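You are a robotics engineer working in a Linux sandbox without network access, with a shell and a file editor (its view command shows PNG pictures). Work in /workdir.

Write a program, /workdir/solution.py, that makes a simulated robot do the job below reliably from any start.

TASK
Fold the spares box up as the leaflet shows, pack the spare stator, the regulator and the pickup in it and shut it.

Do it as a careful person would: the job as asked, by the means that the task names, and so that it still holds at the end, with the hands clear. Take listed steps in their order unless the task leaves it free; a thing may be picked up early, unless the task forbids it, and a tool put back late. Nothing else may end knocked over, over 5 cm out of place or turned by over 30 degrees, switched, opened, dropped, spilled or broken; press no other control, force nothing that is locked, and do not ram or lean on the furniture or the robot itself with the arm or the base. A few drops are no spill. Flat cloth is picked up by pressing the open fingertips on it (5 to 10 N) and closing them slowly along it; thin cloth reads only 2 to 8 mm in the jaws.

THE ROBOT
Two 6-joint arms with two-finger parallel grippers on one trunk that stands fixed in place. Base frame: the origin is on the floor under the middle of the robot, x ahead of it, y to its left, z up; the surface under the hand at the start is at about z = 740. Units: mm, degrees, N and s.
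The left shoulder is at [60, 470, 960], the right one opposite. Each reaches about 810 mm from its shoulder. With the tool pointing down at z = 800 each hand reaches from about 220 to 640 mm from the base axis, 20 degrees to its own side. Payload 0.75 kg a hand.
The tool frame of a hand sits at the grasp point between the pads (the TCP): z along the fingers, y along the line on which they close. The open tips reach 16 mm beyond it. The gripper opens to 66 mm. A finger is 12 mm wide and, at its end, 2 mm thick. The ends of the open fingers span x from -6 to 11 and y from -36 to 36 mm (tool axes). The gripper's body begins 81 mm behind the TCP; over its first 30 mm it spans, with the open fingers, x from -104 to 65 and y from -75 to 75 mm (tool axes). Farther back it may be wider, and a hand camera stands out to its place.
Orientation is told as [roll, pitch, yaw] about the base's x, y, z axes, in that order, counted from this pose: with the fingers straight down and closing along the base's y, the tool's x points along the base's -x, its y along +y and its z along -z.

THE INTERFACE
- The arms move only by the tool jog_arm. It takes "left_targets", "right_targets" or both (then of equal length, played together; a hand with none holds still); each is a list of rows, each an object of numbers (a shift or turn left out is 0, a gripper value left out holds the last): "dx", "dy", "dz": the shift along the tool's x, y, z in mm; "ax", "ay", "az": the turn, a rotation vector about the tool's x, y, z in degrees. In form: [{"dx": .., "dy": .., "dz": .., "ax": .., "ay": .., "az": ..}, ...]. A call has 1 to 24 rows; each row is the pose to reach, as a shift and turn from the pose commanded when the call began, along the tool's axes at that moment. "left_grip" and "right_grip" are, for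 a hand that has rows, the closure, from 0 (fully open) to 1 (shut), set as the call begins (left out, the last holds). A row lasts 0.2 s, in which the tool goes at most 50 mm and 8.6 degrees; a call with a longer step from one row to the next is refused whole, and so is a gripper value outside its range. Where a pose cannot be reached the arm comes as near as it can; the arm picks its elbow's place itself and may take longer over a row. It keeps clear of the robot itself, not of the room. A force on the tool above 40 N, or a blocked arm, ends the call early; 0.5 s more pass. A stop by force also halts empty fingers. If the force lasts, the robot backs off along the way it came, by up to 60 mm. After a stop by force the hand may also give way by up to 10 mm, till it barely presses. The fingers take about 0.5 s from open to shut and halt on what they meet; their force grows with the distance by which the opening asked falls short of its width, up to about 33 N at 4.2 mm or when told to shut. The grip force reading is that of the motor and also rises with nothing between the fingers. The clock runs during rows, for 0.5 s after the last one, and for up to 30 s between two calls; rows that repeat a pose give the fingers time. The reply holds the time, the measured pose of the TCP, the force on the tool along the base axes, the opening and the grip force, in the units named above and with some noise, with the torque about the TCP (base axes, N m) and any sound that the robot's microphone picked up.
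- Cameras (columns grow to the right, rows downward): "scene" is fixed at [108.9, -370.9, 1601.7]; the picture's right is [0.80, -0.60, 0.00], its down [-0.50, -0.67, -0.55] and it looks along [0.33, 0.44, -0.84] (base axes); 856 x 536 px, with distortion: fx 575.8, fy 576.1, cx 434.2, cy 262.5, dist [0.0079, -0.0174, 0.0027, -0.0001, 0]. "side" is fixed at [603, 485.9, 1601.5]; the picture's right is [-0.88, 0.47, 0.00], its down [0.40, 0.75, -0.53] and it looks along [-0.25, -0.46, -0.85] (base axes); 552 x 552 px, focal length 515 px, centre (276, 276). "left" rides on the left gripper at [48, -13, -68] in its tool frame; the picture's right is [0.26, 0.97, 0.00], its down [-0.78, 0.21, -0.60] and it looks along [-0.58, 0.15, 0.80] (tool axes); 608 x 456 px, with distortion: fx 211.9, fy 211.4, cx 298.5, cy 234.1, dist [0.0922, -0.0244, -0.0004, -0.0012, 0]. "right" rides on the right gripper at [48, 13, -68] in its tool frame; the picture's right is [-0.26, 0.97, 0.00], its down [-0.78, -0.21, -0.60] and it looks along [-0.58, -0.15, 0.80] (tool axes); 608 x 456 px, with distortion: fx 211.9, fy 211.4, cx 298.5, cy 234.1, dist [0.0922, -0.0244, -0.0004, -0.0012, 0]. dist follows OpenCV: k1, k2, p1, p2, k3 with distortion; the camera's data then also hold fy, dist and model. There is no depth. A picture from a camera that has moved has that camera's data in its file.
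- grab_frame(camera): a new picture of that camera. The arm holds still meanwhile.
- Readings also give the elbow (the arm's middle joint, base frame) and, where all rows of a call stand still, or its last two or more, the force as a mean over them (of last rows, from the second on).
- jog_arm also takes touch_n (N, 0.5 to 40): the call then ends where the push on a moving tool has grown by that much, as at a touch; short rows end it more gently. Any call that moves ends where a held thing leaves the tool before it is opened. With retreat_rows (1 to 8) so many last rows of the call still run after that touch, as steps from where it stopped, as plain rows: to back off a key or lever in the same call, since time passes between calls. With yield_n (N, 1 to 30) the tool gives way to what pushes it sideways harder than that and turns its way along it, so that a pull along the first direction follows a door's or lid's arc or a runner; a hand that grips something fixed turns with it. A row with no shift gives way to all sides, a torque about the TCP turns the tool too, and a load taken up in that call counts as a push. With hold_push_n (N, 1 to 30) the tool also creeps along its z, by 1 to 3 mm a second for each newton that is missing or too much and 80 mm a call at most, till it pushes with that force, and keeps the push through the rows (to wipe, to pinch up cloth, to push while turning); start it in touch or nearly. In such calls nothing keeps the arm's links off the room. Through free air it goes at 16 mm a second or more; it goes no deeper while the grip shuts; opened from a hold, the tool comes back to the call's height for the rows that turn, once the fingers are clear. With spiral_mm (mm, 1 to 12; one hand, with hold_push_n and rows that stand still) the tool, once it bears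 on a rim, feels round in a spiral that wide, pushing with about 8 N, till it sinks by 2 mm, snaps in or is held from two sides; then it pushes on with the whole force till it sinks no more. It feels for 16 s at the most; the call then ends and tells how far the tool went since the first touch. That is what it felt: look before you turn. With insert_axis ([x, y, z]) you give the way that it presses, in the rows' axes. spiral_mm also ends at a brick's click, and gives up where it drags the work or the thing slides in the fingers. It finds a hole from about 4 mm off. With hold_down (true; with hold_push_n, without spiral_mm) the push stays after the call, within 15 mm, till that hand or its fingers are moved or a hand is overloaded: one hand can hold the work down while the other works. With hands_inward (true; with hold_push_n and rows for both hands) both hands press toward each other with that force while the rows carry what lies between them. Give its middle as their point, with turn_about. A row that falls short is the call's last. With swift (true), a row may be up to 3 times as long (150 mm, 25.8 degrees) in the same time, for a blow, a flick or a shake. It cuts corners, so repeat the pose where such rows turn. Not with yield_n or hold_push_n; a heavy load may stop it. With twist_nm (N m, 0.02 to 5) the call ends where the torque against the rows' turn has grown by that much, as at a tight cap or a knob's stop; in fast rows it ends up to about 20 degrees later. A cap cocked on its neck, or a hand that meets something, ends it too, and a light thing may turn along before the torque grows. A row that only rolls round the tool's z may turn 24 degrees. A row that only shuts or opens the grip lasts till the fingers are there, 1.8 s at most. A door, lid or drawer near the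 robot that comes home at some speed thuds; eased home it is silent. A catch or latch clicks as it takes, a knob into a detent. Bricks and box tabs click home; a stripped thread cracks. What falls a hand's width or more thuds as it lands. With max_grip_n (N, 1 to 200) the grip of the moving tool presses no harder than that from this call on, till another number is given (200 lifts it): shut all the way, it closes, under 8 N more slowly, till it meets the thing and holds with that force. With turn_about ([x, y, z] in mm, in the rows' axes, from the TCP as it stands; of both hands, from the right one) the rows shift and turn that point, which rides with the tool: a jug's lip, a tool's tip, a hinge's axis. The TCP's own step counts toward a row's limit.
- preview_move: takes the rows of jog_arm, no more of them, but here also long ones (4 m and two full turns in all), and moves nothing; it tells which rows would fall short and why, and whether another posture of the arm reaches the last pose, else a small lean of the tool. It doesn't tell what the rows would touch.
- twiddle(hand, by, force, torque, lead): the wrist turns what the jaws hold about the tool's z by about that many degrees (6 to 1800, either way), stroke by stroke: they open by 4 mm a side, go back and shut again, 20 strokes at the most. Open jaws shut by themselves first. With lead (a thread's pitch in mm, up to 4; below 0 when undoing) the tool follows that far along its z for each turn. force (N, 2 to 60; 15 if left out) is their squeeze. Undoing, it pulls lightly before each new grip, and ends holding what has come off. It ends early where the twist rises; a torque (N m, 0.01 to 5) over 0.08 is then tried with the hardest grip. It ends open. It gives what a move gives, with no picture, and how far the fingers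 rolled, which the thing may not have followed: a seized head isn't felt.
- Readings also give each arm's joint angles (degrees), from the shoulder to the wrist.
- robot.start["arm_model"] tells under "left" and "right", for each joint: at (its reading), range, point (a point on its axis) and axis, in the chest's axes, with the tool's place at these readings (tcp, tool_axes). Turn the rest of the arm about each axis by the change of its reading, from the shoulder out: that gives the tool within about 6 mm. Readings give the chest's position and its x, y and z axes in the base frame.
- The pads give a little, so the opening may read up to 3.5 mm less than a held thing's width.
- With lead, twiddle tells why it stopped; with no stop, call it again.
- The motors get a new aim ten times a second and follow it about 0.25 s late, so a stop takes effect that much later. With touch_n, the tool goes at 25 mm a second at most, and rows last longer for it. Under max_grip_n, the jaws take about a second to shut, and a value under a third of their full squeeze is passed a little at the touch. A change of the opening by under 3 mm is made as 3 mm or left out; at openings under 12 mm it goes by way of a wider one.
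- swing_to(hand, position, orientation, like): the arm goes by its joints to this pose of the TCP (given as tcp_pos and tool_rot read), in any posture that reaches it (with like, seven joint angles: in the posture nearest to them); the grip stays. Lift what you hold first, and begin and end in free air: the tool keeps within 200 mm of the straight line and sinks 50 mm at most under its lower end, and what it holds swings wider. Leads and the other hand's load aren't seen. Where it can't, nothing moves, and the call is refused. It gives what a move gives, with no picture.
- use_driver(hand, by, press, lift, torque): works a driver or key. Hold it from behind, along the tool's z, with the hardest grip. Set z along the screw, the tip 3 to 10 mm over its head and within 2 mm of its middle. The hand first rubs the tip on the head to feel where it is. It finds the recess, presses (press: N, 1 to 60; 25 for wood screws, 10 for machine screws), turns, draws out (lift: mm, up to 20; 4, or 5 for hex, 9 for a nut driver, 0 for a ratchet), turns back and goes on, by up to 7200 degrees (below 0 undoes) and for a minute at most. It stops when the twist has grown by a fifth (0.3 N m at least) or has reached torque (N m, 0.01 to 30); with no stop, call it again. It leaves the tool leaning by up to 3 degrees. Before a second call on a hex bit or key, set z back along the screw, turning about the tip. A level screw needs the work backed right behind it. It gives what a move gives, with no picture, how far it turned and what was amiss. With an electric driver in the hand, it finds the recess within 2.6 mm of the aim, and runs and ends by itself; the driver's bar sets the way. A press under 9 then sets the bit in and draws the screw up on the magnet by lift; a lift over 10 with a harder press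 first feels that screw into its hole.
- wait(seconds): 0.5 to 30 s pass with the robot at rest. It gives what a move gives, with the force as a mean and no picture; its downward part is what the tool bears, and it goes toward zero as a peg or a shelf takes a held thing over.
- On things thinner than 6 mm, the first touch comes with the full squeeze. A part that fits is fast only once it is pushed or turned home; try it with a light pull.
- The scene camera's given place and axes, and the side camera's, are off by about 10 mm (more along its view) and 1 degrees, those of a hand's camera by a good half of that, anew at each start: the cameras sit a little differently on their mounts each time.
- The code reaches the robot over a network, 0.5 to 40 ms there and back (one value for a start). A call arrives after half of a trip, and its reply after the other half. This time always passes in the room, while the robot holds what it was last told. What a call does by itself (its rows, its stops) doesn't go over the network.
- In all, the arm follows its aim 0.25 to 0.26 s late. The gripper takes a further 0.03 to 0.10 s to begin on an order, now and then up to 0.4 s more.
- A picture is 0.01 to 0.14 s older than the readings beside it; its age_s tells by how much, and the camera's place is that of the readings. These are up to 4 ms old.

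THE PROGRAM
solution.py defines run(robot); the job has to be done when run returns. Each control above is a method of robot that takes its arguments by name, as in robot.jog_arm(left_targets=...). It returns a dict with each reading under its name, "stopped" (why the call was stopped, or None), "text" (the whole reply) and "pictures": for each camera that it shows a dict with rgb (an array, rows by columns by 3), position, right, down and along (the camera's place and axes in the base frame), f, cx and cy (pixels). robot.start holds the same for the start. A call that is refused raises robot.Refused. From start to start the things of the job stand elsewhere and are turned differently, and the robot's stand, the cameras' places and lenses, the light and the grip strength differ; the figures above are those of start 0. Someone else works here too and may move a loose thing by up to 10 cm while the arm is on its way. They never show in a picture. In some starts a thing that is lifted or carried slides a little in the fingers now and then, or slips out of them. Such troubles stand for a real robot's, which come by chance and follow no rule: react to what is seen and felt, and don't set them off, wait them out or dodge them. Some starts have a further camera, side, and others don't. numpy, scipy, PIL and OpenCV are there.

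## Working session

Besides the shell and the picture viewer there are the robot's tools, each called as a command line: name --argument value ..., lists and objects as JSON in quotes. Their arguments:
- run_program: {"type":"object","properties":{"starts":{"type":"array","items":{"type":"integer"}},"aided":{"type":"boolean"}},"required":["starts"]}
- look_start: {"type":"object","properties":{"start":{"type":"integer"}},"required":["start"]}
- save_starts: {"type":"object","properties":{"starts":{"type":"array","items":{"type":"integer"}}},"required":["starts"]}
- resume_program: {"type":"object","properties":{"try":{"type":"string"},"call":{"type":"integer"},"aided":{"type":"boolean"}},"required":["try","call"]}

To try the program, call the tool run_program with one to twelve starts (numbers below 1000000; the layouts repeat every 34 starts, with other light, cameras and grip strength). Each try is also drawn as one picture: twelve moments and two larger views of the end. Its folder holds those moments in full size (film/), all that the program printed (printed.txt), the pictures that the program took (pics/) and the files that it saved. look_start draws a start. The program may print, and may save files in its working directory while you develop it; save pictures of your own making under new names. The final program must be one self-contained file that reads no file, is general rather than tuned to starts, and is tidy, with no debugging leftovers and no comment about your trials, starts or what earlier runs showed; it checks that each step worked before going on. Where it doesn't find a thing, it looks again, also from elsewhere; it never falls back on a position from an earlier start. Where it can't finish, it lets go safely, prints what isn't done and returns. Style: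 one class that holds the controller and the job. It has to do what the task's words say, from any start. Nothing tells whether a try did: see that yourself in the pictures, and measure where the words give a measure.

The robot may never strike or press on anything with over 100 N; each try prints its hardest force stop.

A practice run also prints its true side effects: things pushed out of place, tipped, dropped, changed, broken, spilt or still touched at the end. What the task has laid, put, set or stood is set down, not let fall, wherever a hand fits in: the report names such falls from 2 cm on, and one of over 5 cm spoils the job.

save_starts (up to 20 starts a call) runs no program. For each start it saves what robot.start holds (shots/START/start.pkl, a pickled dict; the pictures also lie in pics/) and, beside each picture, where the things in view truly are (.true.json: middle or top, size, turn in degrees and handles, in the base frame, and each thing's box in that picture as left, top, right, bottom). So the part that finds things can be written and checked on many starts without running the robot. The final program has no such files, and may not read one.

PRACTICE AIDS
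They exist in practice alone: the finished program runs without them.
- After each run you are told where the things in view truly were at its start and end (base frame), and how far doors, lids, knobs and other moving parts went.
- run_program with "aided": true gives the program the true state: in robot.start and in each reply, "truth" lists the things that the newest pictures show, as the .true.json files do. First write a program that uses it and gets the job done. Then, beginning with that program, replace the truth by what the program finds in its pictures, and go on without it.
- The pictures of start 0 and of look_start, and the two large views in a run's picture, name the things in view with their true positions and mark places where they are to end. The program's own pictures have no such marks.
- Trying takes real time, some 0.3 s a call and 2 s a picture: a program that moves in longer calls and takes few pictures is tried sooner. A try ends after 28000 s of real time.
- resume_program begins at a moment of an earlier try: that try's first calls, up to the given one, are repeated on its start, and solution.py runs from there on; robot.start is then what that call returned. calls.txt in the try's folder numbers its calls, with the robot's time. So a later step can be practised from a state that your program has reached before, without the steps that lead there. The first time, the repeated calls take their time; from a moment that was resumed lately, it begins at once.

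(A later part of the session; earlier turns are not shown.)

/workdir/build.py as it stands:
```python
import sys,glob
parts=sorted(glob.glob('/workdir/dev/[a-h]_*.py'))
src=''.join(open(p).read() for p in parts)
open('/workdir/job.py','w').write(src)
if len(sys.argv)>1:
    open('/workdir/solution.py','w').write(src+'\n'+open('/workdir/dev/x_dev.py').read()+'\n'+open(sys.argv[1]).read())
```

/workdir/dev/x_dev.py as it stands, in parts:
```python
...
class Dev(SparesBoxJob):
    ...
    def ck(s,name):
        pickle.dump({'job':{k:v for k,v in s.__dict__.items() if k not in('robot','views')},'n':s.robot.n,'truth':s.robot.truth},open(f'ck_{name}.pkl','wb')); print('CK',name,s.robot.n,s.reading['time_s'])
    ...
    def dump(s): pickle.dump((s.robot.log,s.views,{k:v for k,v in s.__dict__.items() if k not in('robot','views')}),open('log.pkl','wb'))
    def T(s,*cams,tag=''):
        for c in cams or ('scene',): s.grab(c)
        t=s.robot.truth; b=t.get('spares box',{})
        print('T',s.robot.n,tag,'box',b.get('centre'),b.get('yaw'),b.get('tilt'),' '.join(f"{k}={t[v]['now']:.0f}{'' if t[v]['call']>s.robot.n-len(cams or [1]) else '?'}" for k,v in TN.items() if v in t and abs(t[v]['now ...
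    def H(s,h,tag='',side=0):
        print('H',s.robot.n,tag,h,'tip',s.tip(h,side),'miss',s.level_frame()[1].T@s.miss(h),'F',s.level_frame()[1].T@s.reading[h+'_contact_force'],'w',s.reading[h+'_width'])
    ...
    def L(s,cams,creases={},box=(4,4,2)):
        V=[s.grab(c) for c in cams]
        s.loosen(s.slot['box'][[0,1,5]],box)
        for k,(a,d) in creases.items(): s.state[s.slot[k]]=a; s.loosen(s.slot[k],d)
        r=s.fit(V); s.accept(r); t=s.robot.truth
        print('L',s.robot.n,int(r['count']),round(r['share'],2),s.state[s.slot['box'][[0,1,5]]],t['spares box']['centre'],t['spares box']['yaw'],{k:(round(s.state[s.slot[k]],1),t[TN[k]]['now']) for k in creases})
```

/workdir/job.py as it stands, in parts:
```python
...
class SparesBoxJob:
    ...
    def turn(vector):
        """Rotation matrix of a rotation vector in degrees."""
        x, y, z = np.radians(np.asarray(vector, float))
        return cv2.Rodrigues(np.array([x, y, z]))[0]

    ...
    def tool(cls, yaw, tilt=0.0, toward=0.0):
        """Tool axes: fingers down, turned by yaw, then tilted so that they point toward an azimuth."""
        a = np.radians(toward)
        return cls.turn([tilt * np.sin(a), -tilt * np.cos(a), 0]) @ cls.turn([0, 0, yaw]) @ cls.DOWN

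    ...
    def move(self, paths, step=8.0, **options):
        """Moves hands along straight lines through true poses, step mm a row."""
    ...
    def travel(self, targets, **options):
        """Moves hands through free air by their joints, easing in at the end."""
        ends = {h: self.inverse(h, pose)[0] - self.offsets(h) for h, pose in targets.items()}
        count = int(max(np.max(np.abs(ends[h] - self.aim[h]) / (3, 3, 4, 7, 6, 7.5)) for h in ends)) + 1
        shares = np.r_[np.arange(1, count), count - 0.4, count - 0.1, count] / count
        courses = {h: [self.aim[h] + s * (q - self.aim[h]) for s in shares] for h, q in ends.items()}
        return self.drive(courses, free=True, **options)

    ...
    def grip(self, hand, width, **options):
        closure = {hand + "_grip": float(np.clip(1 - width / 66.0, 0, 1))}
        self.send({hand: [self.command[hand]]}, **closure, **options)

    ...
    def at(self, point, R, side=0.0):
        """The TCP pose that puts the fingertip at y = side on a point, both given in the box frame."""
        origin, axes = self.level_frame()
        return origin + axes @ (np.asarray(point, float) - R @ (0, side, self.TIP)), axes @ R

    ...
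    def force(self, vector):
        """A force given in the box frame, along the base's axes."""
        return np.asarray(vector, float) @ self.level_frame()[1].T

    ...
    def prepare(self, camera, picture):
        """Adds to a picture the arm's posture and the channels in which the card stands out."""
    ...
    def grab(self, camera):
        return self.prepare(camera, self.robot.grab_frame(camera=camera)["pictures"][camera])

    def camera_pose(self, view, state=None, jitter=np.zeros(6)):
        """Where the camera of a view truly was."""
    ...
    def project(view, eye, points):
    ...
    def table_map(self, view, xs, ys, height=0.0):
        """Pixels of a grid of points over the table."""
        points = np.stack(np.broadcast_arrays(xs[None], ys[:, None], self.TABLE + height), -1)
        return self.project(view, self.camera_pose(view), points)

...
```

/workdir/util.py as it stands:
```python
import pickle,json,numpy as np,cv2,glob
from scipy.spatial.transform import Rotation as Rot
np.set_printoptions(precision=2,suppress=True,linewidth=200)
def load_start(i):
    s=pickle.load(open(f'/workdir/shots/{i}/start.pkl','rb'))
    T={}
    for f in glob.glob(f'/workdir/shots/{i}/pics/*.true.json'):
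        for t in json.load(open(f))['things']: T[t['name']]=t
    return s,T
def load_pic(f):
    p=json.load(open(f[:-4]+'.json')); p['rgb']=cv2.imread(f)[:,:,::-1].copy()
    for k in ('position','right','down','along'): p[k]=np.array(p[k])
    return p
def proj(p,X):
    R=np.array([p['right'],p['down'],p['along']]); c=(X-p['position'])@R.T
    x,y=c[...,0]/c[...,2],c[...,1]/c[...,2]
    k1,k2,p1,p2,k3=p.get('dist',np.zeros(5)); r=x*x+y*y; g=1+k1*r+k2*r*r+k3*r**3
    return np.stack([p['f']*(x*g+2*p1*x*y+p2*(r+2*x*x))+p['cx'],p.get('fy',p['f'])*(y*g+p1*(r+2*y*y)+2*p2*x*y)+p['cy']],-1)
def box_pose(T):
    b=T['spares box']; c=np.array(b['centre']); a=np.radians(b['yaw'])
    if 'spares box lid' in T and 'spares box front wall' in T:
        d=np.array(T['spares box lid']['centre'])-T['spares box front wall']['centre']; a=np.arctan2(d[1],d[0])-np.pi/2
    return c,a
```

resume_program --try "runs/011_start5" --call 97 --aided true

```text
start 5: the program ran to its end; ended at 176 s after 46 calls; force stops 0; side effects: kit box is still touched; picture: runs/012_start5/film.png
truly, at the start (base frame, mm): spares box middle [319.0, 71.0, 741.0], turned 8.0 degrees; spare stator middle [540.0, -284.0, 753.0], turned 108.0 degrees; spares box inside top [318.0, 73.0, 743.0], turned 8.0 degrees; regulator middle [420.0, -217.0, 751.0], turned -24.0 degrees; pickup middle [379.0, -342.0, 750.0], turned 74.0 degrees; spares box inner wall middle [340.0, -87.0, 741.0], turned to -0.0 degrees (shut 90.0, open 0.0); spares box front wall middle [332.0, -31.0, 741.0], turned to -0.0 degrees (shut 90.0, open 0.0); spares box wall top middle [336.0, -59.0, 741.0], turned to -0.0 degrees (shut 90.0, open 0.0); spares box left front ear middle [211.0, -47.0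, 741.0], turned to -0.0 degrees (shut 90.0, open 0.0); spares box left side middle [198.0, 55.0, 741.0], turned to -0.0 degrees (shut 90.0, open 0.0); spares box back wall middle [305.0, 172.0, 741.0], turned to -0.0 degrees (shut 90.0, open 0.0); spares box right front ear middle [453.0, -15.0, 741.0], turned to -0.0 degrees (shut 90.0, open 0.0); spares box right side middle [440.0, 87.0, 741.0], turned to 0.0 degrees (shut 90.0, open 0.0); spares box left back ear middle [184.0, 156.0, 741.0], turned to 0.0 degrees (shut 90.0, open 0.0); spares box right back ear middle [426.0, 188.0, 741.0], turned to 0.0 degrees (shut 90.0, open 0.0); spares box lid middle [292.0, 268.0, 741.0], turned to 0.0 degrees (shut 90.0, open 0.0)
truly, at the end (base frame, mm): spares box middle [311.0, 77.0, 741.0], turned 12.0 degrees; spare stator middle [540.0, -284.0, 753.0], turned 108.0 degrees; spares box inside top [310.0, 79.0, 743.0], turned 12.0 degrees; regulator middle [420.0, -217.0, 751.0], turned -24.0 degrees; pickup middle [379.0, -342.0, 750.0], turned 74.0 degrees; spares box right side middle [419.0, 100.0, 763.0], turned to 57.4 degrees (shut 90.0, open 0.0); spares box front wall middle [332.0, -23.0, 742.0], turned to 0.1 degrees (shut 90.0, open 0.0); spares box right back ear middle [397.0, 199.0, 763.0], turned to 0.0 degrees (shut 90.0, open 0.0); spares box wall top middle [338.0, -51.0, 742.0], turned to -0.0 degrees (shut 90.0, open 0.0); spares box left side middle [191.0, 52.0, 742.0], turned to 0.1 degrees (shut 90.0, open 0.0); spares box right front ear middle [440.0, -1.0, 763.0], turned to -0.0 degrees (shut 90.0, open 0.0); spares box back wall middle [289.0, 177.0, 741.0], turned to 0.0 degrees (shut 90.0, open 0.0); spares box inner wall middle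 [343.0, -79.0, 742.0], turned to -0.0 degrees (shut 90.0, open 0.0); spares box left front ear middle [212.0, -48.0, 742.0], turned to 0.0 degrees (shut 90.0, open 0.0); spares box left back ear middle [170.0, 151.0, 742.0], turned to 0.0 degrees (shut 90.0, open 0.0); spares box right lid wing middle [378.0, 298.0, 742.0], turned to 0.0 degrees (shut 90.0, open 0.0)
truly, parts that move: spares box inner wall turns from 90 (shut) to 0 (open) degrees: -0 at the start, -0 to -0 on the way, -0 at the end; spares box front wall turns from 90 (shut) to 0 (open) degrees: -0 at the start, -0 to 0.1 on the way, 0.1 at the end; spares box wall top turns from 90 (shut) to 0 (open) degrees: -0 at the start, -0 to -0 on the way, -0 at the end; spares box left front ear turns from 90 (shut) to 0 (open) degrees: -0 at the start, -0 to -0 on the way, 0 at the end; spares box left side turns from 90 (shut) to 0 (open) degrees: -0 at the start, -0 to 0.1 on the way, 0.1 at the end; spares box back wall turns from 90 (shut) to 0 (open) degrees: -0 at the start, -0 to -0 on the way, 0 at the end; spares box right front ear turns from 90 (shut) to 0 (open) degrees: -0 at the start, -0 to -0 on the way, -0 at the end; spares box right side turns from 90 (shut) to 0 (open) degrees: 0 at the start, 0 to 116.2 on the way, 57.4 at the end
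14.4  73.2   9.2] [313.0, 75.0, 741.0] 10.0 {'side+': (np.float64(4.6), 5.0)}
H 104 edge left tip [145.5  19.3   3. ] miss [ 0.2  0.8 -0.5] F [10.  -2.9  1.7] w 65.9
T 105  box [313.0, 75.0, 741.0] 10.0 0 side+=5
H 106 edge left tip [145.   19.3   4. ] miss [-3.2  0.9 -1.5] F [11.5 -2.3 -1.4] w 65.9
T 107  box [313.0, 75.0, 741.0] 10.0 0 side+=6
H 108 a20 left tip [143.8  19.2  10.8] miss [-3.1  1.2 -2.1] F [10.2 -2.2 -3.6] w 65.9
T 109  box [313.0, 75.0, 741.0] 10.0 0 side+=14
H 110 a35 left tip [139.6  20.   22.8] miss [-4.7  0.6 -2. ] F [11.1 -4.3 -3.8] w 65.9
T 111  box [313.0, 75.0, 741.0] 10.0 0 side+=28
H 112 a50 left tip [124.9  16.8  34.9] miss [ 1.1  3.4 -4.4] F [ 9.1 -1.7 -1.4] w 65.9
T 113  box [313.0, 75.0, 741.0] 10.0 0 side+=53
T 115 released box [313.0, 75.0, 741.0] 10.0 0 side+=26
T 117 5s box [313.0, 75.0, 741.0] 10.0 0 side+=26
H 118 a70 left tip [99.5 14.1 33.9] miss [11.2  5.9  5.4] F [ 9.3 -4.3 -6.2] w 65.9
T 119  box [311.0, 76.0, 741.0] 11.0 0 side+=83
H 120 a90 left tip [92.1 18.8 38.9] miss [4.5 2.3 3.2] F [12.5 -5.1 -4.8] w 65.8
T 121  box [309.0, 78.0, 741.0] 12.0 0 side+=91
T 123 released box [309.0, 78.0, 741.0] 12.0 0 side+=46
T 125 5s box [309.0, 78.0, 741.0] 12.0 0 side+=46
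H 126 a100 left tip [87.9 23.3 38.1] miss [ 2.1 -2.3  3.6] F [ 8.8  0.3 -3.3] w 65.9
T 127  box [309.0, 78.0, 741.0] 12.0 0 side+=98
H 128 a110 left tip [76.5 21.9 36.6] miss [ 7.1 -0.9  3.3] F [ 6.   0.3 -1. ] w 65.9
T 129  box [309.0, 78.0, 741.0] 12.0 0 side+=116
T 131 released box [310.0, 77.0, 741.0] 12.0 0 side+=74
T 133 5s box [310.0, 77.0, 741.0] 12.0 0 side+=74
   # 134 ['left hand out of reach, approached as far as the arm can: row 4 (row 4: joint 6 at its end (1 is at the shoulder); short by 6.0 mm and 3.0 degrees)']
H 134 a120 left tip [110.1  19.2  51.7] miss [ 0.2  0.3 -0.1] F [5.2 5.4 6.6] w 65.9
T 135  box [310.0, 77.0, 741.0] 12.0 0 side+=58
   # 136 ['left hand out of reach, approached as far as the arm can: row 1 (row 1: joint 6 at its end (1 is at the shoulder); short by 21.0 mm and 2.0 degrees)']
H 136 a130 left tip [108.5  19.1  51. ] miss [0.  0.1 0. ] F [5.9 7.6 6.7] w 65.9
T 137  box [310.0, 77.0, 741.0] 12.0 0 side+=57
   # 138 ['left hand out of reach, approached as far as the arm can: row 1 (row 1: joint 6 at its end (1 is at the shoulder); short by 7.0 mm and 3.0 degrees)']
T 139 released box [310.0, 77.0, 741.0] 12.0 0 side+=57
T 141 5s box [311.0, 77.0, 741.0] 12.0 0 side+=57
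T 143  box [311.0, 77.0, 741.0] 12.0 0 side+=57
```

```bash
cd /workdir && cat $(ls -d runs/* | tail -1)/printed.txt
```

```text
L 100 315 0.6 [314.4  73.2   9.2] [313.0, 75.0, 741.0] 10.0 {'side+': (np.float64(4.6), 5.0)}
H 104 edge left tip [145.5  19.3   3. ] miss [ 0.2  0.8 -0.5] F [10.  -2.9  1.7] w 65.9
T 105  box [313.0, 75.0, 741.0] 10.0 0 side+=5
H 106 edge left tip [145.   19.3   4. ] miss [-3.2  0.9 -1.5] F [11.5 -2.3 -1.4] w 65.9
T 107  box [313.0, 75.0, 741.0] 10.0 0 side+=6
H 108 a20 left tip [143.8  19.2  10.8] miss [-3.1  1.2 -2.1] F [10.2 -2.2 -3.6] w 65.9
T 109  box [313.0, 75.0, 741.0] 10.0 0 side+=14
H 110 a35 left tip [139.6  20.   22.8] miss [-4.7  0.6 -2. ] F [11.1 -4.3 -3.8] w 65.9
T 111  box [313.0, 75.0, 741.0] 10.0 0 side+=28
H 112 a50 left tip [124.9  16.8  34.9] miss [ 1.1  3.4 -4.4] F [ 9.1 -1.7 -1.4] w 65.9
T 113  box [313.0, 75.0, 741.0] 10.0 0 side+=53
T 115 released box [313.0, 75.0, 741.0] 10.0 0 side+=26
T 117 5s box [313.0, 75.0, 741.0] 10.0 0 side+=26
H 118 a70 left tip [99.5 14.1 33.9] miss [11.2  5.9  5.4] F [ 9.3 -4.3 -6.2] w 65.9
T 119  box [311.0, 76.0, 741.0] 11.0 0 side+=83
H 120 a90 left tip [92.1 18.8 38.9] miss [4.5 2.3 3.2] F [12.5 -5.1 -4.8] w 65.8
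T 121  box [309.0, 78.0, 741.0] 12.0 0 side+=91
T 123 released box [309.0, 78.0, 741.0] 12.0 0 side+=46
T 125 5s box [309.0, 78.0, 741.0] 12.0 0 side+=46
H 126 a100 left tip [87.9 23.3 38.1] miss [ 2.1 -2.3  3.6] F [ 8.8  0.3 -3.3] w 65.9
T 127  box [309.0, 78.0, 741.0] 12.0 0 side+=98
H 128 a110 left tip [76.5 21.9 36.6] miss [ 7.1 -0.9  3.3] F [ 6.   0.3 -1. ] w 65.9
T 129  box [309.0, 78.0, 741.0] 12.0 0 side+=116
T 131 released box [310.0, 77.0, 741.0] 12.0 0 side+=74
T 133 5s box [310.0, 77.0, 741.0] 12.0 0 side+=74
   # 134 ['left hand out of reach, approached as far as the arm can: row 4 (row 4: joint 6 at its end (1 is at the shoulder); short by 6.0 mm and 3.0 degrees)']
H 134 a120 left tip [110.1  19.2  51.7] miss [ 0.2  0.3 -0.1] F [5.2 5.4 6.6] w 65.9
T 135  box [310.0, 77.0, 741.0] 12.0 0 side+=58
   # 136 ['left hand out of reach, approached as far as the arm can: row 1 (row 1: joint 6 at its end (1 is at the shoulder); short by 21.0 mm and 2.0 degrees)']
H 136 a130 left tip [108.5  19.1  51. ] miss [0.  0.1 0. ] F [5.9 7.6 6.7] w 65.9
T 137  box [310.0, 77.0, 741.0] 12.0 0 side+=57
   # 138 ['left hand out of reach, approached as far as the arm can: row 1 (row 1: joint 6 at its end (1 is at the shoulder); short by 7.0 mm and 3.0 degrees)']
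T 139 released box [310.0, 77.0, 741.0] 12.0 0 side+=57
T 141 5s box [311.0, 77.0, 741.0] 12.0 0 side+=57
T 143  box [311.0, 77.0, 741.0] 12.0 0 side+=57
```

```bash
cd /workdir && cat > dev/e3.py <<'E'
def run(robot):
    j=Dev(robot,'/workdir/runs/012_start5/log.pkl')
    j.move({'left':[j.at((110,20,90),j.tool(60),-33)]}); j.grip('left',0)
    R=j.tool(-70,10,-90)
    j.travel({'left':j.at((135,30,90),R)}); j.L(['left','scene','right'],{'side+':(55,10)})
    def P(a,r=42):
        c,s=np.cos(np.radians(a)),np.sin(np.radians(a))
        return j.at((96.5+r*c+5*s,30,4+r*s-3*c),R)
    j.move({'left':[j.at((140,30,40),R)]})
    a0=50
    for a in (90,120,135,150,165,180,195):
        j.move({'left':[P(x) for x in np.linspace(a0,a,5)]},push={'left':j.force((-5*np.sin(np.radians(a)),0,5*np.cos(np.radians(a))))}); j.H('left',f'a{a}'); j.T('left')
        a0=a
        if a in (135,165,195):
            j.move({'left':[P(x) for x in np.linspace(a,60,8)[1:]]+[j.at((140,30,40),R)]}); j.T('left',tag='released'); a0=60
    j.robot.wait(seconds=20); j.T('left','scene','side')
    j.dump()
E
python3 build.py dev/e3.py
```

```text
(no output)
```

resume_program --try "runs/012_start5" --call 143 --aided true

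```text
start 5: the program ran to its end; ended at 234 s after 31 calls; force stops 0; side effects: kit box is still touched; kit box right side is still touched; picture: runs/013_start5/film.png
truly, at the start (base frame, mm): spares box middle [319.0, 71.0, 741.0], turned 8.0 degrees; spare stator middle [540.0, -284.0, 753.0], turned 108.0 degrees; spares box inside top [318.0, 73.0, 743.0], turned 8.0 degrees; regulator middle [420.0, -217.0, 751.0], turned -24.0 degrees; pickup middle [379.0, -342.0, 750.0], turned 74.0 degrees; spares box inner wall middle [340.0, -87.0, 741.0], turned to -0.0 degrees (shut 90.0, open 0.0); spares box front wall middle [332.0, -31.0, 741.0], turned to -0.0 degrees (shut 90.0, open 0.0); spares box wall top middle [336.0, -59.0, 741.0], turned to -0.0 degrees (shut 90.0, open 0.0); spares box left front ear middle [211.0, -47.0, 741.0], turned to -0.0 degrees (shut 90.0, open 0.0); spares box left side middle [198.0, 55.0, 741.0], turned to -0.0 degrees (shut 90.0, open 0.0); spares box back wall middle [305.0, 172.0, 741.0], turned to -0.0 degrees (shut 90.0, open 0.0); spares box right front ear middle [453.0, -15.0, 741.0], turned to -0.0 degrees (shut 90.0, open 0.0); spares box right side middle [440.0, 87.0, 741.0], turned to 0.0 degrees (shut 90.0, open 0.0); spares box left back ear middle [184.0, 156.0, 741.0], turned to 0.0 degrees (shut 90.0, open 0.0); spares box right back ear middle [426.0, 188.0, 741.0], turned to 0.0 degrees (shut 90.0, open 0.0); spares box lid middle [292.0, 268.0, 741.0], turned to 0.0 degrees (shut 90.0, open 0.0)
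truly, at the end (base frame, mm): spares box middle [311.0, 77.0, 741.0], turned 12.0 degrees; spare stator middle [540.0, -284.0, 753.0], turned 108.0 degrees; spares box inside top [311.0, 79.0, 743.0], turned 12.0 degrees; regulator middle [420.0, -217.0, 751.0], turned -24.0 degrees; pickup middle [379.0, -342.0, 750.0], turned 74.0 degrees; spares box right side middle [424.0, 100.0, 759.0], turned to 44.2 degrees (shut 90.0, open 0.0); spares box front wall middle [332.0, -23.0, 742.0], turned to 0.0 degrees (shut 90.0, open 0.0); spares box right back ear middle [403.0, 200.0, 759.0], turned to 0.0 degrees (shut 90.0, open 0.0); spares box wall top middle [338.0, -52.0, 742.0], turned to -0.0 degrees (shut 90.0, open 0.0); spares box left side middle [192.0, 52.0, 742.0], turned to 0.2 degrees (shut 90.0, open 0.0); spares box back wall middle [290.0, 177.0, 742.0], turned to 0.1 degrees (shut 90.0, open 0.0); spares box right front ear middle [445.0, 0.0, 759.0], turned to -0.0 degrees (shut 90.0, open 0.0); spares box inner wall middle [344.0, -79.0, 742.0], turned to -0.0 degrees (shut 90.0, open 0.0); spares box left front ear middle [213.0, -49.0, 742.0], turned to 0.0 degrees (shut 90.0, open 0.0); spares box left back ear middle [171.0, 151.0, 742.0], turned to 0.1 degrees (shut 90.0, open 0.0); spares box right lid wing middle [379.0, 298.0, 742.0], turned to 0.0 degrees (shut 90.0, open 0.0)
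truly, parts that move: spares box inner wall turns from 90 (shut) to 0 (open) degrees: -0 at the start, -0 to -0 on the way, -0 at the end; spares box front wall turns from 90 (shut) to 0 (open) degrees: -0 at the start, -0 to 0.1 on the way, 0 at the end; spares box wall top turns from 90 (shut) to 0 (open) degrees: -0 at the start, -0 to -0 on the way, -0 at the end; spares box left front ear turns from 90 (shut) to 0 (open) degrees: -0 at the start, -0 to -0 on the way, 0 at the end; spares box left side turns from 90 (shut) to 0 (open) degrees: -0 at the start, -0 to 0.2 on the way, 0.2 at the end; spares box back wall turns from 90 (shut) to 0 (open) degrees: -0 at the start, -0 to 0.1 on the way, 0.1 at the end; spares box right front ear turns from 90 (shut) to 0 (open) degrees: -0 at the start, -0 to -0 on the way, -0 at the end; spares box right side turns from 90 (shut) to 0 (open) degrees: 0 at the start, 0 to 116.2 on the way, 44.2 at the end
L 149 175 0.46 [312.1  75.   11.4] [311.0, 77.0, 741.0] 12.0 {'side+': (np.float64(57.6), 57.4)}
H 151 a90 left tip [82.7 15.1 47.7] miss [18.8 14.9 -1.7] F [ 5.1 -2.6 -1.6] w 0.0
T 152  box [311.0, 77.0, 741.0] 12.0 0 side+=114
H 153 a120 left tip [53.4 14.5 41.6] miss [26.4 15.5  0.2] F [ 2.3 -2.5 -1.6] w 0.0
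T 154  box [311.0, 77.0, 741.0] 12.0 0 side+=65
H 155 a135 left tip [47.9 18.3 34.1] miss [22.4 11.7  1.7] F [ 1.  -2.6 -0.4] w 0.0
T 156  box [311.0, 77.0, 741.0] 12.0 0 side+=63
T 158 released box [311.0, 77.0, 741.0] 12.0 0 side+=46
H 159 a150 left tip [42.2 19.6 22.6] miss [20.5 10.4  5. ] F [0.2 0.7 0.2] w 0.0
T 160  box [311.0, 77.0, 741.0] 12.0 0 side+=48
H 161 a165 left tip [42.6 21.6 13.3] miss [14.7  8.5  4.5] F [0.9 0.  1.5] w 0.0
T 162  box [311.0, 77.0, 741.0] 12.0 0 side+=48
T 164 released box [311.0, 77.0, 741.0] 12.0 0 side+=45
H 165 a180 left tip [46.4 23.7  6.3] miss [8.1 6.3 0.7] F [0.4 3.3 9.3] w 0.0
T 166  box [311.0, 77.0, 741.0] 12.0 0 side+=48
H 167 a195 left tip [46.8 23.3  6.2] miss [  7.9   6.7 -10.1] F [-7.8 14.6 26.7] w 0.0
T 168  box [311.0, 77.0, 741.0] 12.0 0 side+=48
T 170 released box [311.0, 77.0, 741.0] 12.0 0 side+=45
T 174  box [311.0, 77.0, 741.0] 12.0 0 side+=44
```

```bash
cd /workdir && cat > dev/e3.py <<'E'
def run(robot):
    j=Dev(robot,'/workdir/runs/012_start5/log.pkl')
    j.move({'left':[j.at((110,20,90),j.tool(60),-33)]}); j.grip('left',0)
    R=j.tool(0,10,-90)
    j.travel({'left':j.at((145,30,90),R)}); j.L(['left','scene','right'],{'side+':(55,10)})
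    def P(a,r=32):
        c,s=np.cos(np.radians(a)),np.sin(np.radians(a))
        return j.at((96.5+r*c+7*s,30,4.5+r*s-1.5*c),R)
    j.move({'left':[j.at((145,30,30),R)]})
    a0=50
    for a in (90,120,135,150,165,180,195):
        j.move({'left':[P(x) for x in np.linspace(a0,a,5)]}); j.H('left',f'a{a}'); j.T('left')
        a0=a
        if a in (135,165,195):
            j.move({'left':[P(x) for x in np.linspace(a,60,8)[1:]]+[j.at((150,30,30),R)]}); j.T('left',tag='released'); a0=60
    j.robot.wait(seconds=20); j.T('left','scene','side')
    j.move({'left':[j.at((150,30,120),R)],'right':[j.at((-10,-20,120),j.tool(-90,25,90))]})
    j.ck('free')
    j.grip('left',66)
    j.travel({'right':(np.array([330,-90,870.]),j.tool(0))});j.travel({'left':(np.array([330,110,905.]),j.tool(-90,45,-90))})
    for yaw in (0,90):
        j.travel({'right':(np.array([330,-90,870.]),j.tool(yaw))})
        for w in (66,0):
            j.grip('right',w); j.robot.wait(seconds=.5); j.grab('left'); j.grab('right')
    j.dump()
E
python3 build.py dev/e3.py
```

```text
(no output)
```

resume_program --try "runs/012_start5" --call 143 --aided true

```text
start 5: the program ran to its end; ended at 258 s after 53 calls; force stops 0; side effects: none; picture: runs/014_start5/film.png
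truly, at the start (base frame, mm): spares box middle [319.0, 71.0, 741.0], turned 8.0 degrees; spare stator middle [540.0, -284.0, 753.0], turned 108.0 degrees; spares box inside top [318.0, 73.0, 743.0], turned 8.0 degrees; regulator middle [420.0, -217.0, 751.0], turned -24.0 degrees; pickup middle [379.0, -342.0, 750.0], turned 74.0 degrees; spares box inner wall middle [340.0, -87.0, 741.0], turned to -0.0 degrees (shut 90.0, open 0.0); spares box front wall middle [332.0, -31.0, 741.0], turned to -0.0 degrees (shut 90.0, open 0.0); spares box wall top middle [336.0, -59.0, 741.0], turned to -0.0 degrees (shut 90.0, open 0.0); spares box left front ear middle [211.0, -47.0, 741.0], turned to -0.0 degrees (shut 90.0, open 0.0); spares box left side middle [198.0, 55.0, 741.0], turned to -0.0 degrees (shut 90.0, open 0.0); spares box back wall middle [305.0, 172.0, 741.0], turned to -0.0 degrees (shut 90.0, open 0.0); spares box right front ear middle [453.0, -15.0, 741.0], turned to -0.0 degrees (shut 90.0, open 0.0); spares box right side middle [440.0, 87.0, 741.0], turned to 0.0 degrees (shut 90.0, open 0.0); spares box left back ear middle [184.0, 156.0, 741.0], turned to 0.0 degrees (shut 90.0, open 0.0); spares box right back ear middle [426.0, 188.0, 741.0], turned to 0.0 degrees (shut 90.0, open 0.0); spares box lid middle [292.0, 268.0, 741.0], turned to 0.0 degrees (shut 90.0, open 0.0)
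truly, at the end (base frame, mm): spares box middle [311.0, 76.0, 742.0], turned 12.0 degrees; spare stator middle [540.0, -284.0, 753.0], turned 108.0 degrees; spares box inside top [311.0, 78.0, 743.0], turned 12.0 degrees; regulator middle [420.0, -217.0, 751.0], turned -24.0 degrees; pickup middle [379.0, -342.0, 750.0], turned 74.0 degrees; spares box inner wall middle [344.0, -80.0, 742.0], turned to -0.0 degrees (shut 90.0, open 0.0); spares box wall top middle [338.0, -52.0, 742.0], turned to -0.0 degrees (shut 90.0, open 0.0); spares box front wall middle [332.0, -24.0, 742.0], turned to 0.0 degrees (shut 90.0, open 0.0); spares box right side middle [407.0, 96.0, 767.0], turned to 86.6 degrees (shut 90.0, open 0.0); spares box right front ear middle [442.0, 4.0, 766.0], turned to -32.3 degrees (shut 90.0, open 0.0); spares box left front ear middle [213.0, -49.0, 742.0], turned to 0.0 degrees (shut 90.0, open 0.0); spares box back wall middle [290.0, 176.0, 741.0], turned to -0.0 degrees (shut 90.0, open 0.0); spares box right back ear middle [402.0, 195.0, 766.0], turned to -32.3 degrees (shut 90.0, open 0.0); spares box left side middle [191.0, 51.0, 742.0], turned to 0.1 degrees (shut 90.0, open 0.0); spares box lid middle [270.0, 271.0, 742.0], turned to 0.0 degrees (shut 90.0, open 0.0); spares box right lid wing middle [378.0, 297.0, 742.0], turned to 0.0 degrees (shut 90.0, open 0.0)
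truly, parts that move: spares box inner wall turns from 90 (shut) to 0 (open) degrees: -0 at the start, -0 to -0 on the way, -0 at the end; spares box front wall turns from 90 (shut) to 0 (open) degrees: -0 at the start, -0 to 0.1 on the way, 0 at the end; spares box wall top turns from 90 (shut) to 0 (open) degrees: -0 at the start, -0 to -0 on the way, -0 at the end; spares box left front ear turns from 90 (shut) to 0 (open) degrees: -0 at the start, -0 to -0 on the way, 0 at the end; spares box left side turns from 90 (shut) to 0 (open) degrees: -0 at the start, -0 to 0.1 on the way, 0.1 at the end; spares box back wall turns from 90 (shut) to 0 (open) degrees: -0 at the start, -0 to 0.1 on the way, -0 at the end; spares box right front ear turns from 90 (shut) to 0 (open) degrees: -0 at the start, -46.7 to -0 on the way, -32.3 at the end; spares box right side turns from 90 (shut) to 0 (open) degrees: 0 at the start, 0 to 152.5 on the way, 86.6 at the end
L 149 257 0.58 [312.4  74.8  11.4] [311.0, 77.0, 741.0] 12.0 {'side+': (np.float64(57.6), 57.4)}
H 151 a90 left tip [102.5  21.7  38.8] miss [ 0.9  8.4 -2.3] F [ 5.1 -3.3 -2.8] w 0.0
T 152  box [311.0, 77.0, 741.0] 12.0 0 side+=97
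H 153 a120 left tip [88.8 20.6 39.8] miss [-2.3  9.4 -6.9] F [ 5.5 -1.8  0.2] w 0.0
T 154  box [311.0, 77.0, 741.0] 12.0 0 side+=116
H 155 a135 left tip [79.8 19.9 35.9] miss [-1.1 10.1 -7.7] F [ 3.8 -1.   1. ] w 0.0
T 156  box [311.0, 77.0, 741.0] 12.0 0 side+=130
T 158 released box [311.0, 77.0, 741.0] 12.0 0 side+=68
H 159 a150 left tip [78.2 18.2 31.7] miss [-6.  11.9 -9.9] F [ 5.  -0.2  4.1] w 0.0
T 160  box [311.0, 77.0, 741.0] 12.0 0 side+=136 front ear+=-2 back ear+=-2
H 161 a165 left tip [75.9 18.  28.1] miss [ -8.6  12.1 -13.8] F [ 3.2  4.4 12.6] w 0.0
T 162  box [311.0, 77.0, 741.0] 12.0 0 side+=142 front ear+=-14 back ear+=-14
T 164 released box [311.0, 77.0, 741.0] 12.0 0 side+=78 front ear+=-4 back ear+=-4
H 165 a180 left tip [76.5 15.6 25.8] miss [-12.1  14.5 -19.8] F [ 2.8  4.4 19.3] w 0.0
T 166  box [311.0, 77.0, 741.0] 12.0 0 side+=144 front ear+=-20 back ear+=-20
H 167 a195 left tip [74.6 14.6 21.1] miss [-10.9  15.5 -23.5] F [ 1.   8.  22.1] w 0.0
T 168  box [311.0, 77.0, 741.0] 12.0 0 side+=152 front ear+=-47 back ear+=-47
T 170 released box [311.0, 77.0, 741.0] 12.0 0 side+=87 front ear+=-32 back ear+=-32
T 174  box [311.0, 77.0, 741.0] 12.0 0 side+=87 front ear+=-32 back ear+=-32
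CK free 175 235.6
```

```bash
cd /workdir && ls runs/014_start5/pics | grep png | tail -9; cat > t11.py <<'E'
from util import *
import job,sys
log,views,d=pickle.load(open('runs/014_start5/log.pkl','rb'))
j=job.SparesBoxJob.__new__(job.SparesBoxJob); j.__dict__.update(d)
V=views[-8:]; out=[]
for k in range(4):
    vl,vr=V[2*k][1],V[2*k+1][1]
    eye=j.camera_pose(vl); er=j.camera_pose(vr)
    st=j.state[j.slot['right']]; sh,ax=j.mount['right']
    R=er[1]@ax.T@j.turn(st[9:]).T; p=er[0]-R@(sh+st[6:9])
    print(R.T@(eye[0]-p))
    # rectify onto plane facing camera
    a=0 if k<2 else 1
    A,Z=np.meshgrid(np.arange(-130,130,.33),np.arange(-200,40,.33))
    X=np.zeros(A.shape+(3,)); X[...,a]=A; X[...,2]=Z
    px=j.project(vl,eye,X@R.T+p).astype(np.float32)
    im=cv2.remap(vl['rgb'][...,::-1].copy(),px[...,0],px[...,1],cv2.INTER_CUBIC)
    im=(255*(im/255.)**.55).astype(np.uint8)
    for g in range(-120,130,20):
        x=int((g+130)/.33); cv2.line(im,(x,0),(x,im.shape[0]),(0,200,0),1); cv2.putText(im,str(g),(x+2,12),0,.4,(0,0,255),1)
    for g in range(-200,40,20):
        y=int((g+200)/.33); cv2.line(im,(0,y),(im.shape[1],y),(0,200,0),1); cv2.putText(im,str(g),(2,y-2),0,.4,(0,0,255),1)
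    out.append(im)
cv2.imwrite('m.png',np.vstack([np.hstack(out[:2]),np.hstack(out[2:])]))
E
python3 t11.py
```

```text
206_side.png
215_left.png
216_right.png
219_left.png
220_right.png
224_left.png
225_right.png
229_left.png
230_right.png
[ 20.7  267.84 -58.74]
[ 20.49 268.1  -58.44]
[-267.47   22.81  -56.8 ]
[-267.58   22.48  -56.58]
```

View /workdir/m.png

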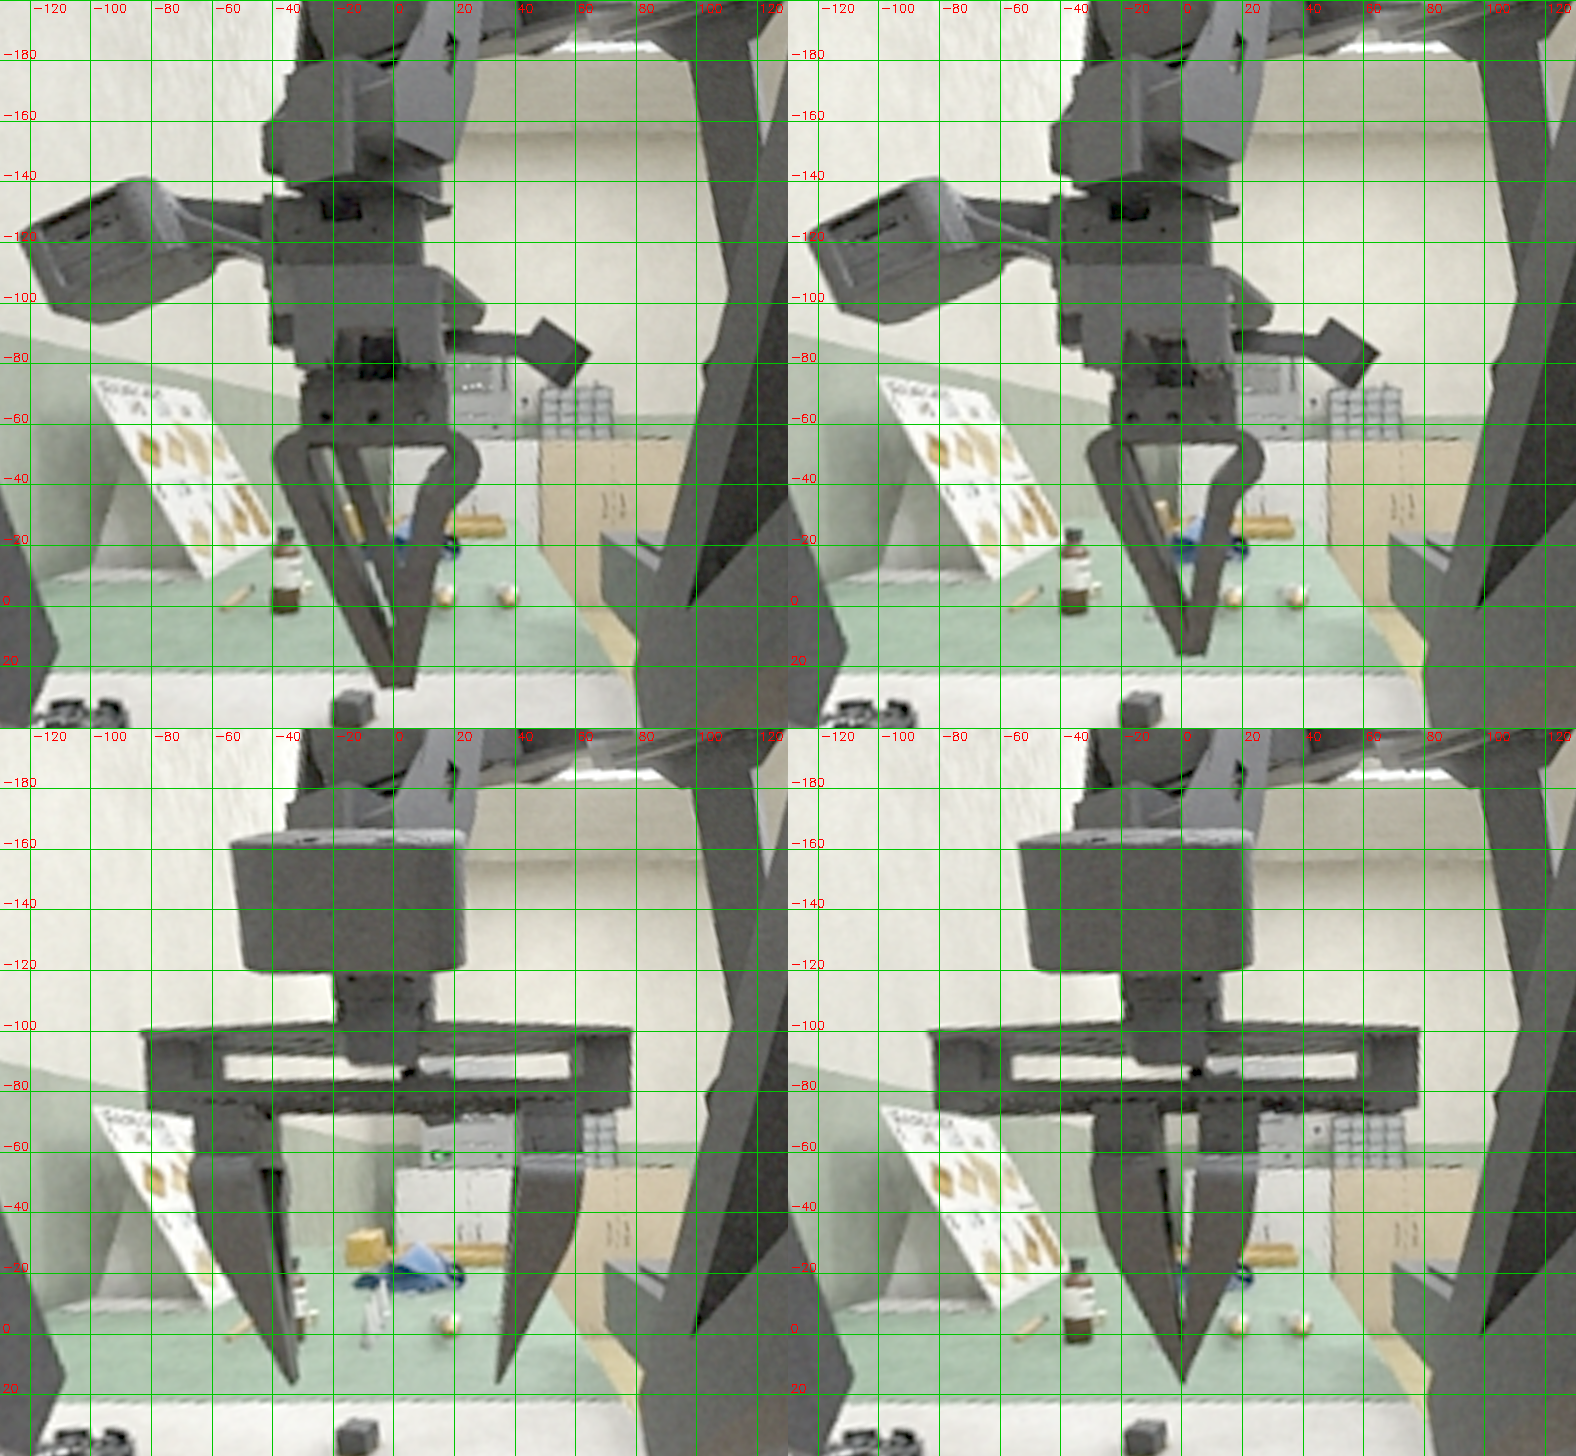

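```bash
cd /workdir && cat > dev/e3.py <<'E'
def run(robot):
    j=Dev(robot,'/workdir/runs/014_start5/ck_free.pkl')
    Rr=j.tool(-90,25,90)
    j.move({'right':[j.at((-10,-50,30),Rr)]},free=True);j.move({'right':[j.at((-10,-50,6),Rr)]},push={'right':(0,0,-5)})
    R=j.tool(0,10,-90)
    def P(a,r=42,z=33):
        c,s=np.cos(np.radians(a)),np.sin(np.radians(a))
        return j.at((97.5-r*s+11*c+3,73+r*c+11*s,z),R)
    j.move({'left':[P(-50,z=90),P(-50)]})
    a0=-50
    def ang(): j.grab('left'); t=j.robot.truth; return t['right back ear']['now'],t['right side']['now']
    for a,w in ((0,0),(20,0),(45,0),(70,0),(90,0),(90,0),(90,0),(90,30),(90,30),(120,0),(150,0),(170,0),(180,0),(190,10)):
        j.move({'left':[P(x) for x in np.linspace(a0,a,12)]}); A=ang()
        if w: j.robot.wait(seconds=w)
        a0=max(-50,a-100)
        j.move({'left':[P(x) for x in np.linspace(a,a0,12)]}); print(a,w,A,ang())
    j.move({'left':[P(a0,z=100)]}); j.T('left','scene')
    j.ck('ear'); j.dump()
E
python3 build.py dev/e3.py
```

```text
(no output)
```

resume_program --try "runs/014_start5" --call 175 --aided true

```text
start 5: the program ran to its end; ended at 414 s after 65 calls; force stops 0; side effects: kit box is still touched; picture: runs/015_start5/film.png
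truly, at the start (base frame, mm): spares box middle [319.0, 71.0, 741.0], turned 8.0 degrees; spare stator middle [540.0, -284.0, 753.0], turned 108.0 degrees; spares box inside top [318.0, 73.0, 743.0], turned 8.0 degrees; regulator middle [420.0, -217.0, 751.0], turned -24.0 degrees; pickup middle [379.0, -342.0, 750.0], turned 74.0 degrees; spares box inner wall middle [340.0, -87.0, 741.0], turned to -0.0 degrees (shut 90.0, open 0.0); spares box front wall middle [332.0, -31.0, 741.0], turned to -0.0 degrees (shut 90.0, open 0.0); spares box wall top middle [336.0, -59.0, 741.0], turned to -0.0 degrees (shut 90.0, open 0.0); spares box left front ear middle [211.0, -47.0, 741.0], turned to -0.0 degrees (shut 90.0, open 0.0); spares box left side middle [198.0, 55.0, 741.0], turned to -0.0 degrees (shut 90.0, open 0.0); spares box back wall middle [305.0, 172.0, 741.0], turned to -0.0 degrees (shut 90.0, open 0.0); spares box right front ear middle [453.0, -15.0, 741.0], turned to -0.0 degrees (shut 90.0, open 0.0); spares box right side middle [440.0, 87.0, 741.0], turned to 0.0 degrees (shut 90.0, open 0.0); spares box left back ear middle [184.0, 156.0, 741.0], turned to 0.0 degrees (shut 90.0, open 0.0); spares box right back ear middle [426.0, 188.0, 741.0], turned to 0.0 degrees (shut 90.0, open 0.0); spares box lid middle [292.0, 268.0, 741.0], turned to 0.0 degrees (shut 90.0, open 0.0)
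truly, at the end (base frame, mm): spares box middle [316.0, 85.0, 741.0], turned 13.0 degrees; spare stator middle [540.0, -284.0, 753.0], turned 108.0 degrees; spares box inside top [316.0, 86.0, 743.0], turned 13.0 degrees; regulator middle [420.0, -217.0, 751.0], turned -24.0 degrees; pickup middle [379.0, -342.0, 750.0], turned 74.0 degrees; spares box front wall middle [340.0, -15.0, 742.0], turned to 0.8 degrees (shut 90.0, open 0.0); spares box wall top middle [347.0, -43.0, 742.0], turned to -0.0 degrees (shut 90.0, open 0.0); spares box inner wall middle [353.0, -71.0, 743.0], turned to -0.0 degrees (shut 90.0, open 0.0); spares box right back ear middle [392.0, 207.0, 766.0], turned to -4.3 degrees (shut 90.0, open 0.0); spares box left front ear middle [221.0, -43.0, 742.0], turned to 1.1 degrees (shut 90.0, open 0.0); spares box right side middle [414.0, 108.0, 767.0], turned to 80.8 degrees (shut 90.0, open 0.0); spares box left side middle [197.0, 56.0, 742.0], turned to 0.1 degrees (shut 90.0, open 0.0); spares box back wall middle [292.0, 184.0, 741.0], turned to 0.0 degrees (shut 90.0, open 0.0); spares box right front ear middle [451.0, 16.0, 764.0], turned to -29.8 degrees (shut 90.0, open 0.0); spares box lid middle [270.0, 278.0, 741.0], turned to -0.0 degrees (shut 90.0, open 0.0); spares box right lid wing middle [377.0, 307.0, 742.0], turned to 0.1 degrees (shut 90.0, open 0.0)
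truly, parts that move: spares box inner wall turns from 90 (shut) to 0 (open) degrees: -0 at the start, -0 to -0 on the way, -0 at the end; spares box front wall turns from 90 (shut) to 0 (open) degrees: -0 at the start, -0 to 2.6 on the way, 0.8 at the end; spares box wall top turns from 90 (shut) to 0 (open) degrees: -0 at the start, -0 to -0 on the way, -0 at the end; spares box left front ear turns from 90 (shut) to 0 (open) degrees: -0 at the start, -0 to 2.4 on the way, 1.1 at the end; spares box left side turns from 90 (shut) to 0 (open) degrees: -0 at the start, -0 to 0.2 on the way, 0.1 at the end; spares box back wall turns from 90 (shut) to 0 (open) degrees: -0 at the start, -10 to 0.1 on the way, 0 at the end; spares box right front ear turns from 90 (shut) to 0 (open) degrees: -0 at the start, -46.7 to -0 on the way, -29.8 at the end; spares box right side turns from 90 (shut) to 0 (open) degrees: 0 at the start, 0 to 152.5 on the way, 80.8 at the end
0 0 (0.4, 95.4) (-13.3, 86.7)
20 0 (10.1, 103.7) (-3.5, 86.7)
45 0 (14.1, 120.0) (0.6, 86.8)
70 0 (16.2, 125.6) (3.0, 86.8)
90 0 (-12.5, 141.1) (6.3, 94.2)
90 0 (-14.1, 142.2) (5.6, 92.3)
90 0 (-14.1, 142.0) (-30.0, 80.6)
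90 30 (-4.4, 80.8) (-30.2, 80.6)
90 30 (-4.3, 80.8) (-28.5, 80.6)
120 0 (-4.4, 80.8) (-4.4, 80.8)
150 0 (-4.4, 80.8) (-4.4, 80.8)
170 0 (-4.3, 80.8) (-4.3, 80.8)
180 0 (-4.3, 80.8) (-4.3, 80.8)
190 10 (-4.3, 80.8) (-4.3, 80.8)
T 240  box [316.0, 85.0, 741.0] 13.0 0 side+=81 front ear-=1 front ear+=-30 back ear+=-4 front=1
CK ear 240 414.0
```

```bash
cd /workdir && cat > t12.py <<'E'
from util import *
import job
class R: pass
ims=[]
xs,ys=np.arange(100,900,2.5),np.arange(-600,700,2.5)
for i in range(34):
    s,T=load_start(i); c,a=box_pose(T)
    r=R(); r.start=s; j=job.SparesBoxJob(r)
    if i==0: print(list(T))
    print(i,c[:2].astype(int),int(np.degrees(a)),*[np.array(T[k]['centre'][:2]).astype(int) if k in T else None for k in ('spare stator','regulator','pickup')])
    v=j.prepare('side',s['pictures']['side']); px=j.table_map(v,xs,ys).astype(np.float32)
    im=cv2.remap(v['rgb'][...,::-1].copy(),px[...,0],px[...,1],cv2.INTER_LINEAR).transpose(1,0,2)[::-1,::-1].copy()
    for x in (200,400,600): y=int((900-x)/2.5); cv2.line(im,(0,y),(520,y),(0,0,255),1)
    cv2.line(im,(280,0),(280,320),(0,0,255),1); cv2.putText(im,str(i),(5,25),0,.9,(0,0,255),2)
    ims.append(cv2.resize(im,(360,222),interpolation=cv2.INTER_AREA))
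ims+=[0*ims[0]]
cv2.imwrite('m.png',np.vstack([np.hstack(ims[k:k+5]) for k in range(0,35,5)]))
E
python3 t12.py
```

```text
['spares box', 'spare stator', 'spares box inside', 'regulator', 'pickup', 'spares box left side', 'spares box left back ear', 'spares box inner wall', 'spares box left front ear', 'spares box back wall', 'spares box front wall', 'spares box wall top', 'spares box left lid wing', 'spares box right side', 'spares box lid', 'spares box right back ear']
0 [370  78] 12 [ 426 -232] [ 302 -238] [ 546 -205]
1 [404  87] 31 [ 602 -245] [ 363 -229] [ 431 -190]
2 [358  72] -13 [ 469 -204] [ 348 -162] [ 269 -272]
3 [406 130] 34 [ 509 -146] [ 347 -235] [ 326 -104]
4 [413  64] 14 [ 529 -360] [ 338 -348] [ 296 -166]
5 [319  71] 7 [ 540 -284] [ 420 -217] [ 379 -342]
6 [326 153] -12 [ 498 -229] [ 518 -107] [288 -97]
7 [334 145] -14 [537 -98] [ 285 -112] [ 372 -123]
8 [368 165] 14 [ 314 -234] [ 380 -119] [293 -90]
9 [437  87] -5 [ 597 -215] [ 446 -191] [ 283 -268]
10 [402 144] -1 [ 562 -126] [425 -99] [ 337 -192]
11 [296 103] 24 [ 420 -254] [ 300 -158] [ 383 -144]
12 [379  93] -178 [ 504 -405] [ 308 -410] [ 532 -262]
13 [401 110] 34 [ 472 -313] [ 333 -311] [ 303 -138]
14 [341  89] -21 [ 427 -413] [ 297 -277] [ 496 -215]
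15 [323 100] 10 [551 -97] [ 356 -341] [ 475 -257]
16 [467 244] 33 [ 524 -177] [514 -57] [ 307 -129]
17 [483 232] 6 [539 -62] [ 327 -107] [362 -26]
18 [335 206] 9 [503 -90] [ 291 -180] [439   3]
19 [354  87] 4 [ 615 -140] [ 344 -241] [ 382 -140]
20 [498 253] 22 [ 562 -245] [ 419 -214] [443 -17]
21 [342 137] 7 [ 545 -172] [ 364 -158] [ 423 -305]
22 [389 154] -4 [ 407 -248] [ 317 -140] [ 508 -217]
23 [430 122] 2 [ 599 -248] [ 348 -217] [ 399 -141]
24 [405 136] 26 [536 -95] [315 -99] [ 334 -261]
25 [373 216] 12 [432 -44] [ 432 -171] [310 -70]
26 [379 133] -2 [ 486 -184] [ 386 -225] [ 379 -114]
27 [385  11] 20 [ 524 -324] [ 374 -292] [ 486 -209]
28 [417  54] 37 [ 587 -237] [ 433 -309] [ 294 -228]
29 [328 116] 19 [ 325 -299] [ 359 -182] [ 484 -172]
30 [381 -17] 35 [ 502 -373] [ 294 -235] [ 337 -368]
31 [402   1] -8 [ 501 -254] [ 375 -245] [ 308 -364]
32 [305  21] 2 [ 473 -271] [ 317 -230] [ 316 -378]
33 [462 182] -10 [ 611 -157] [451 -85] [326 -34]
```

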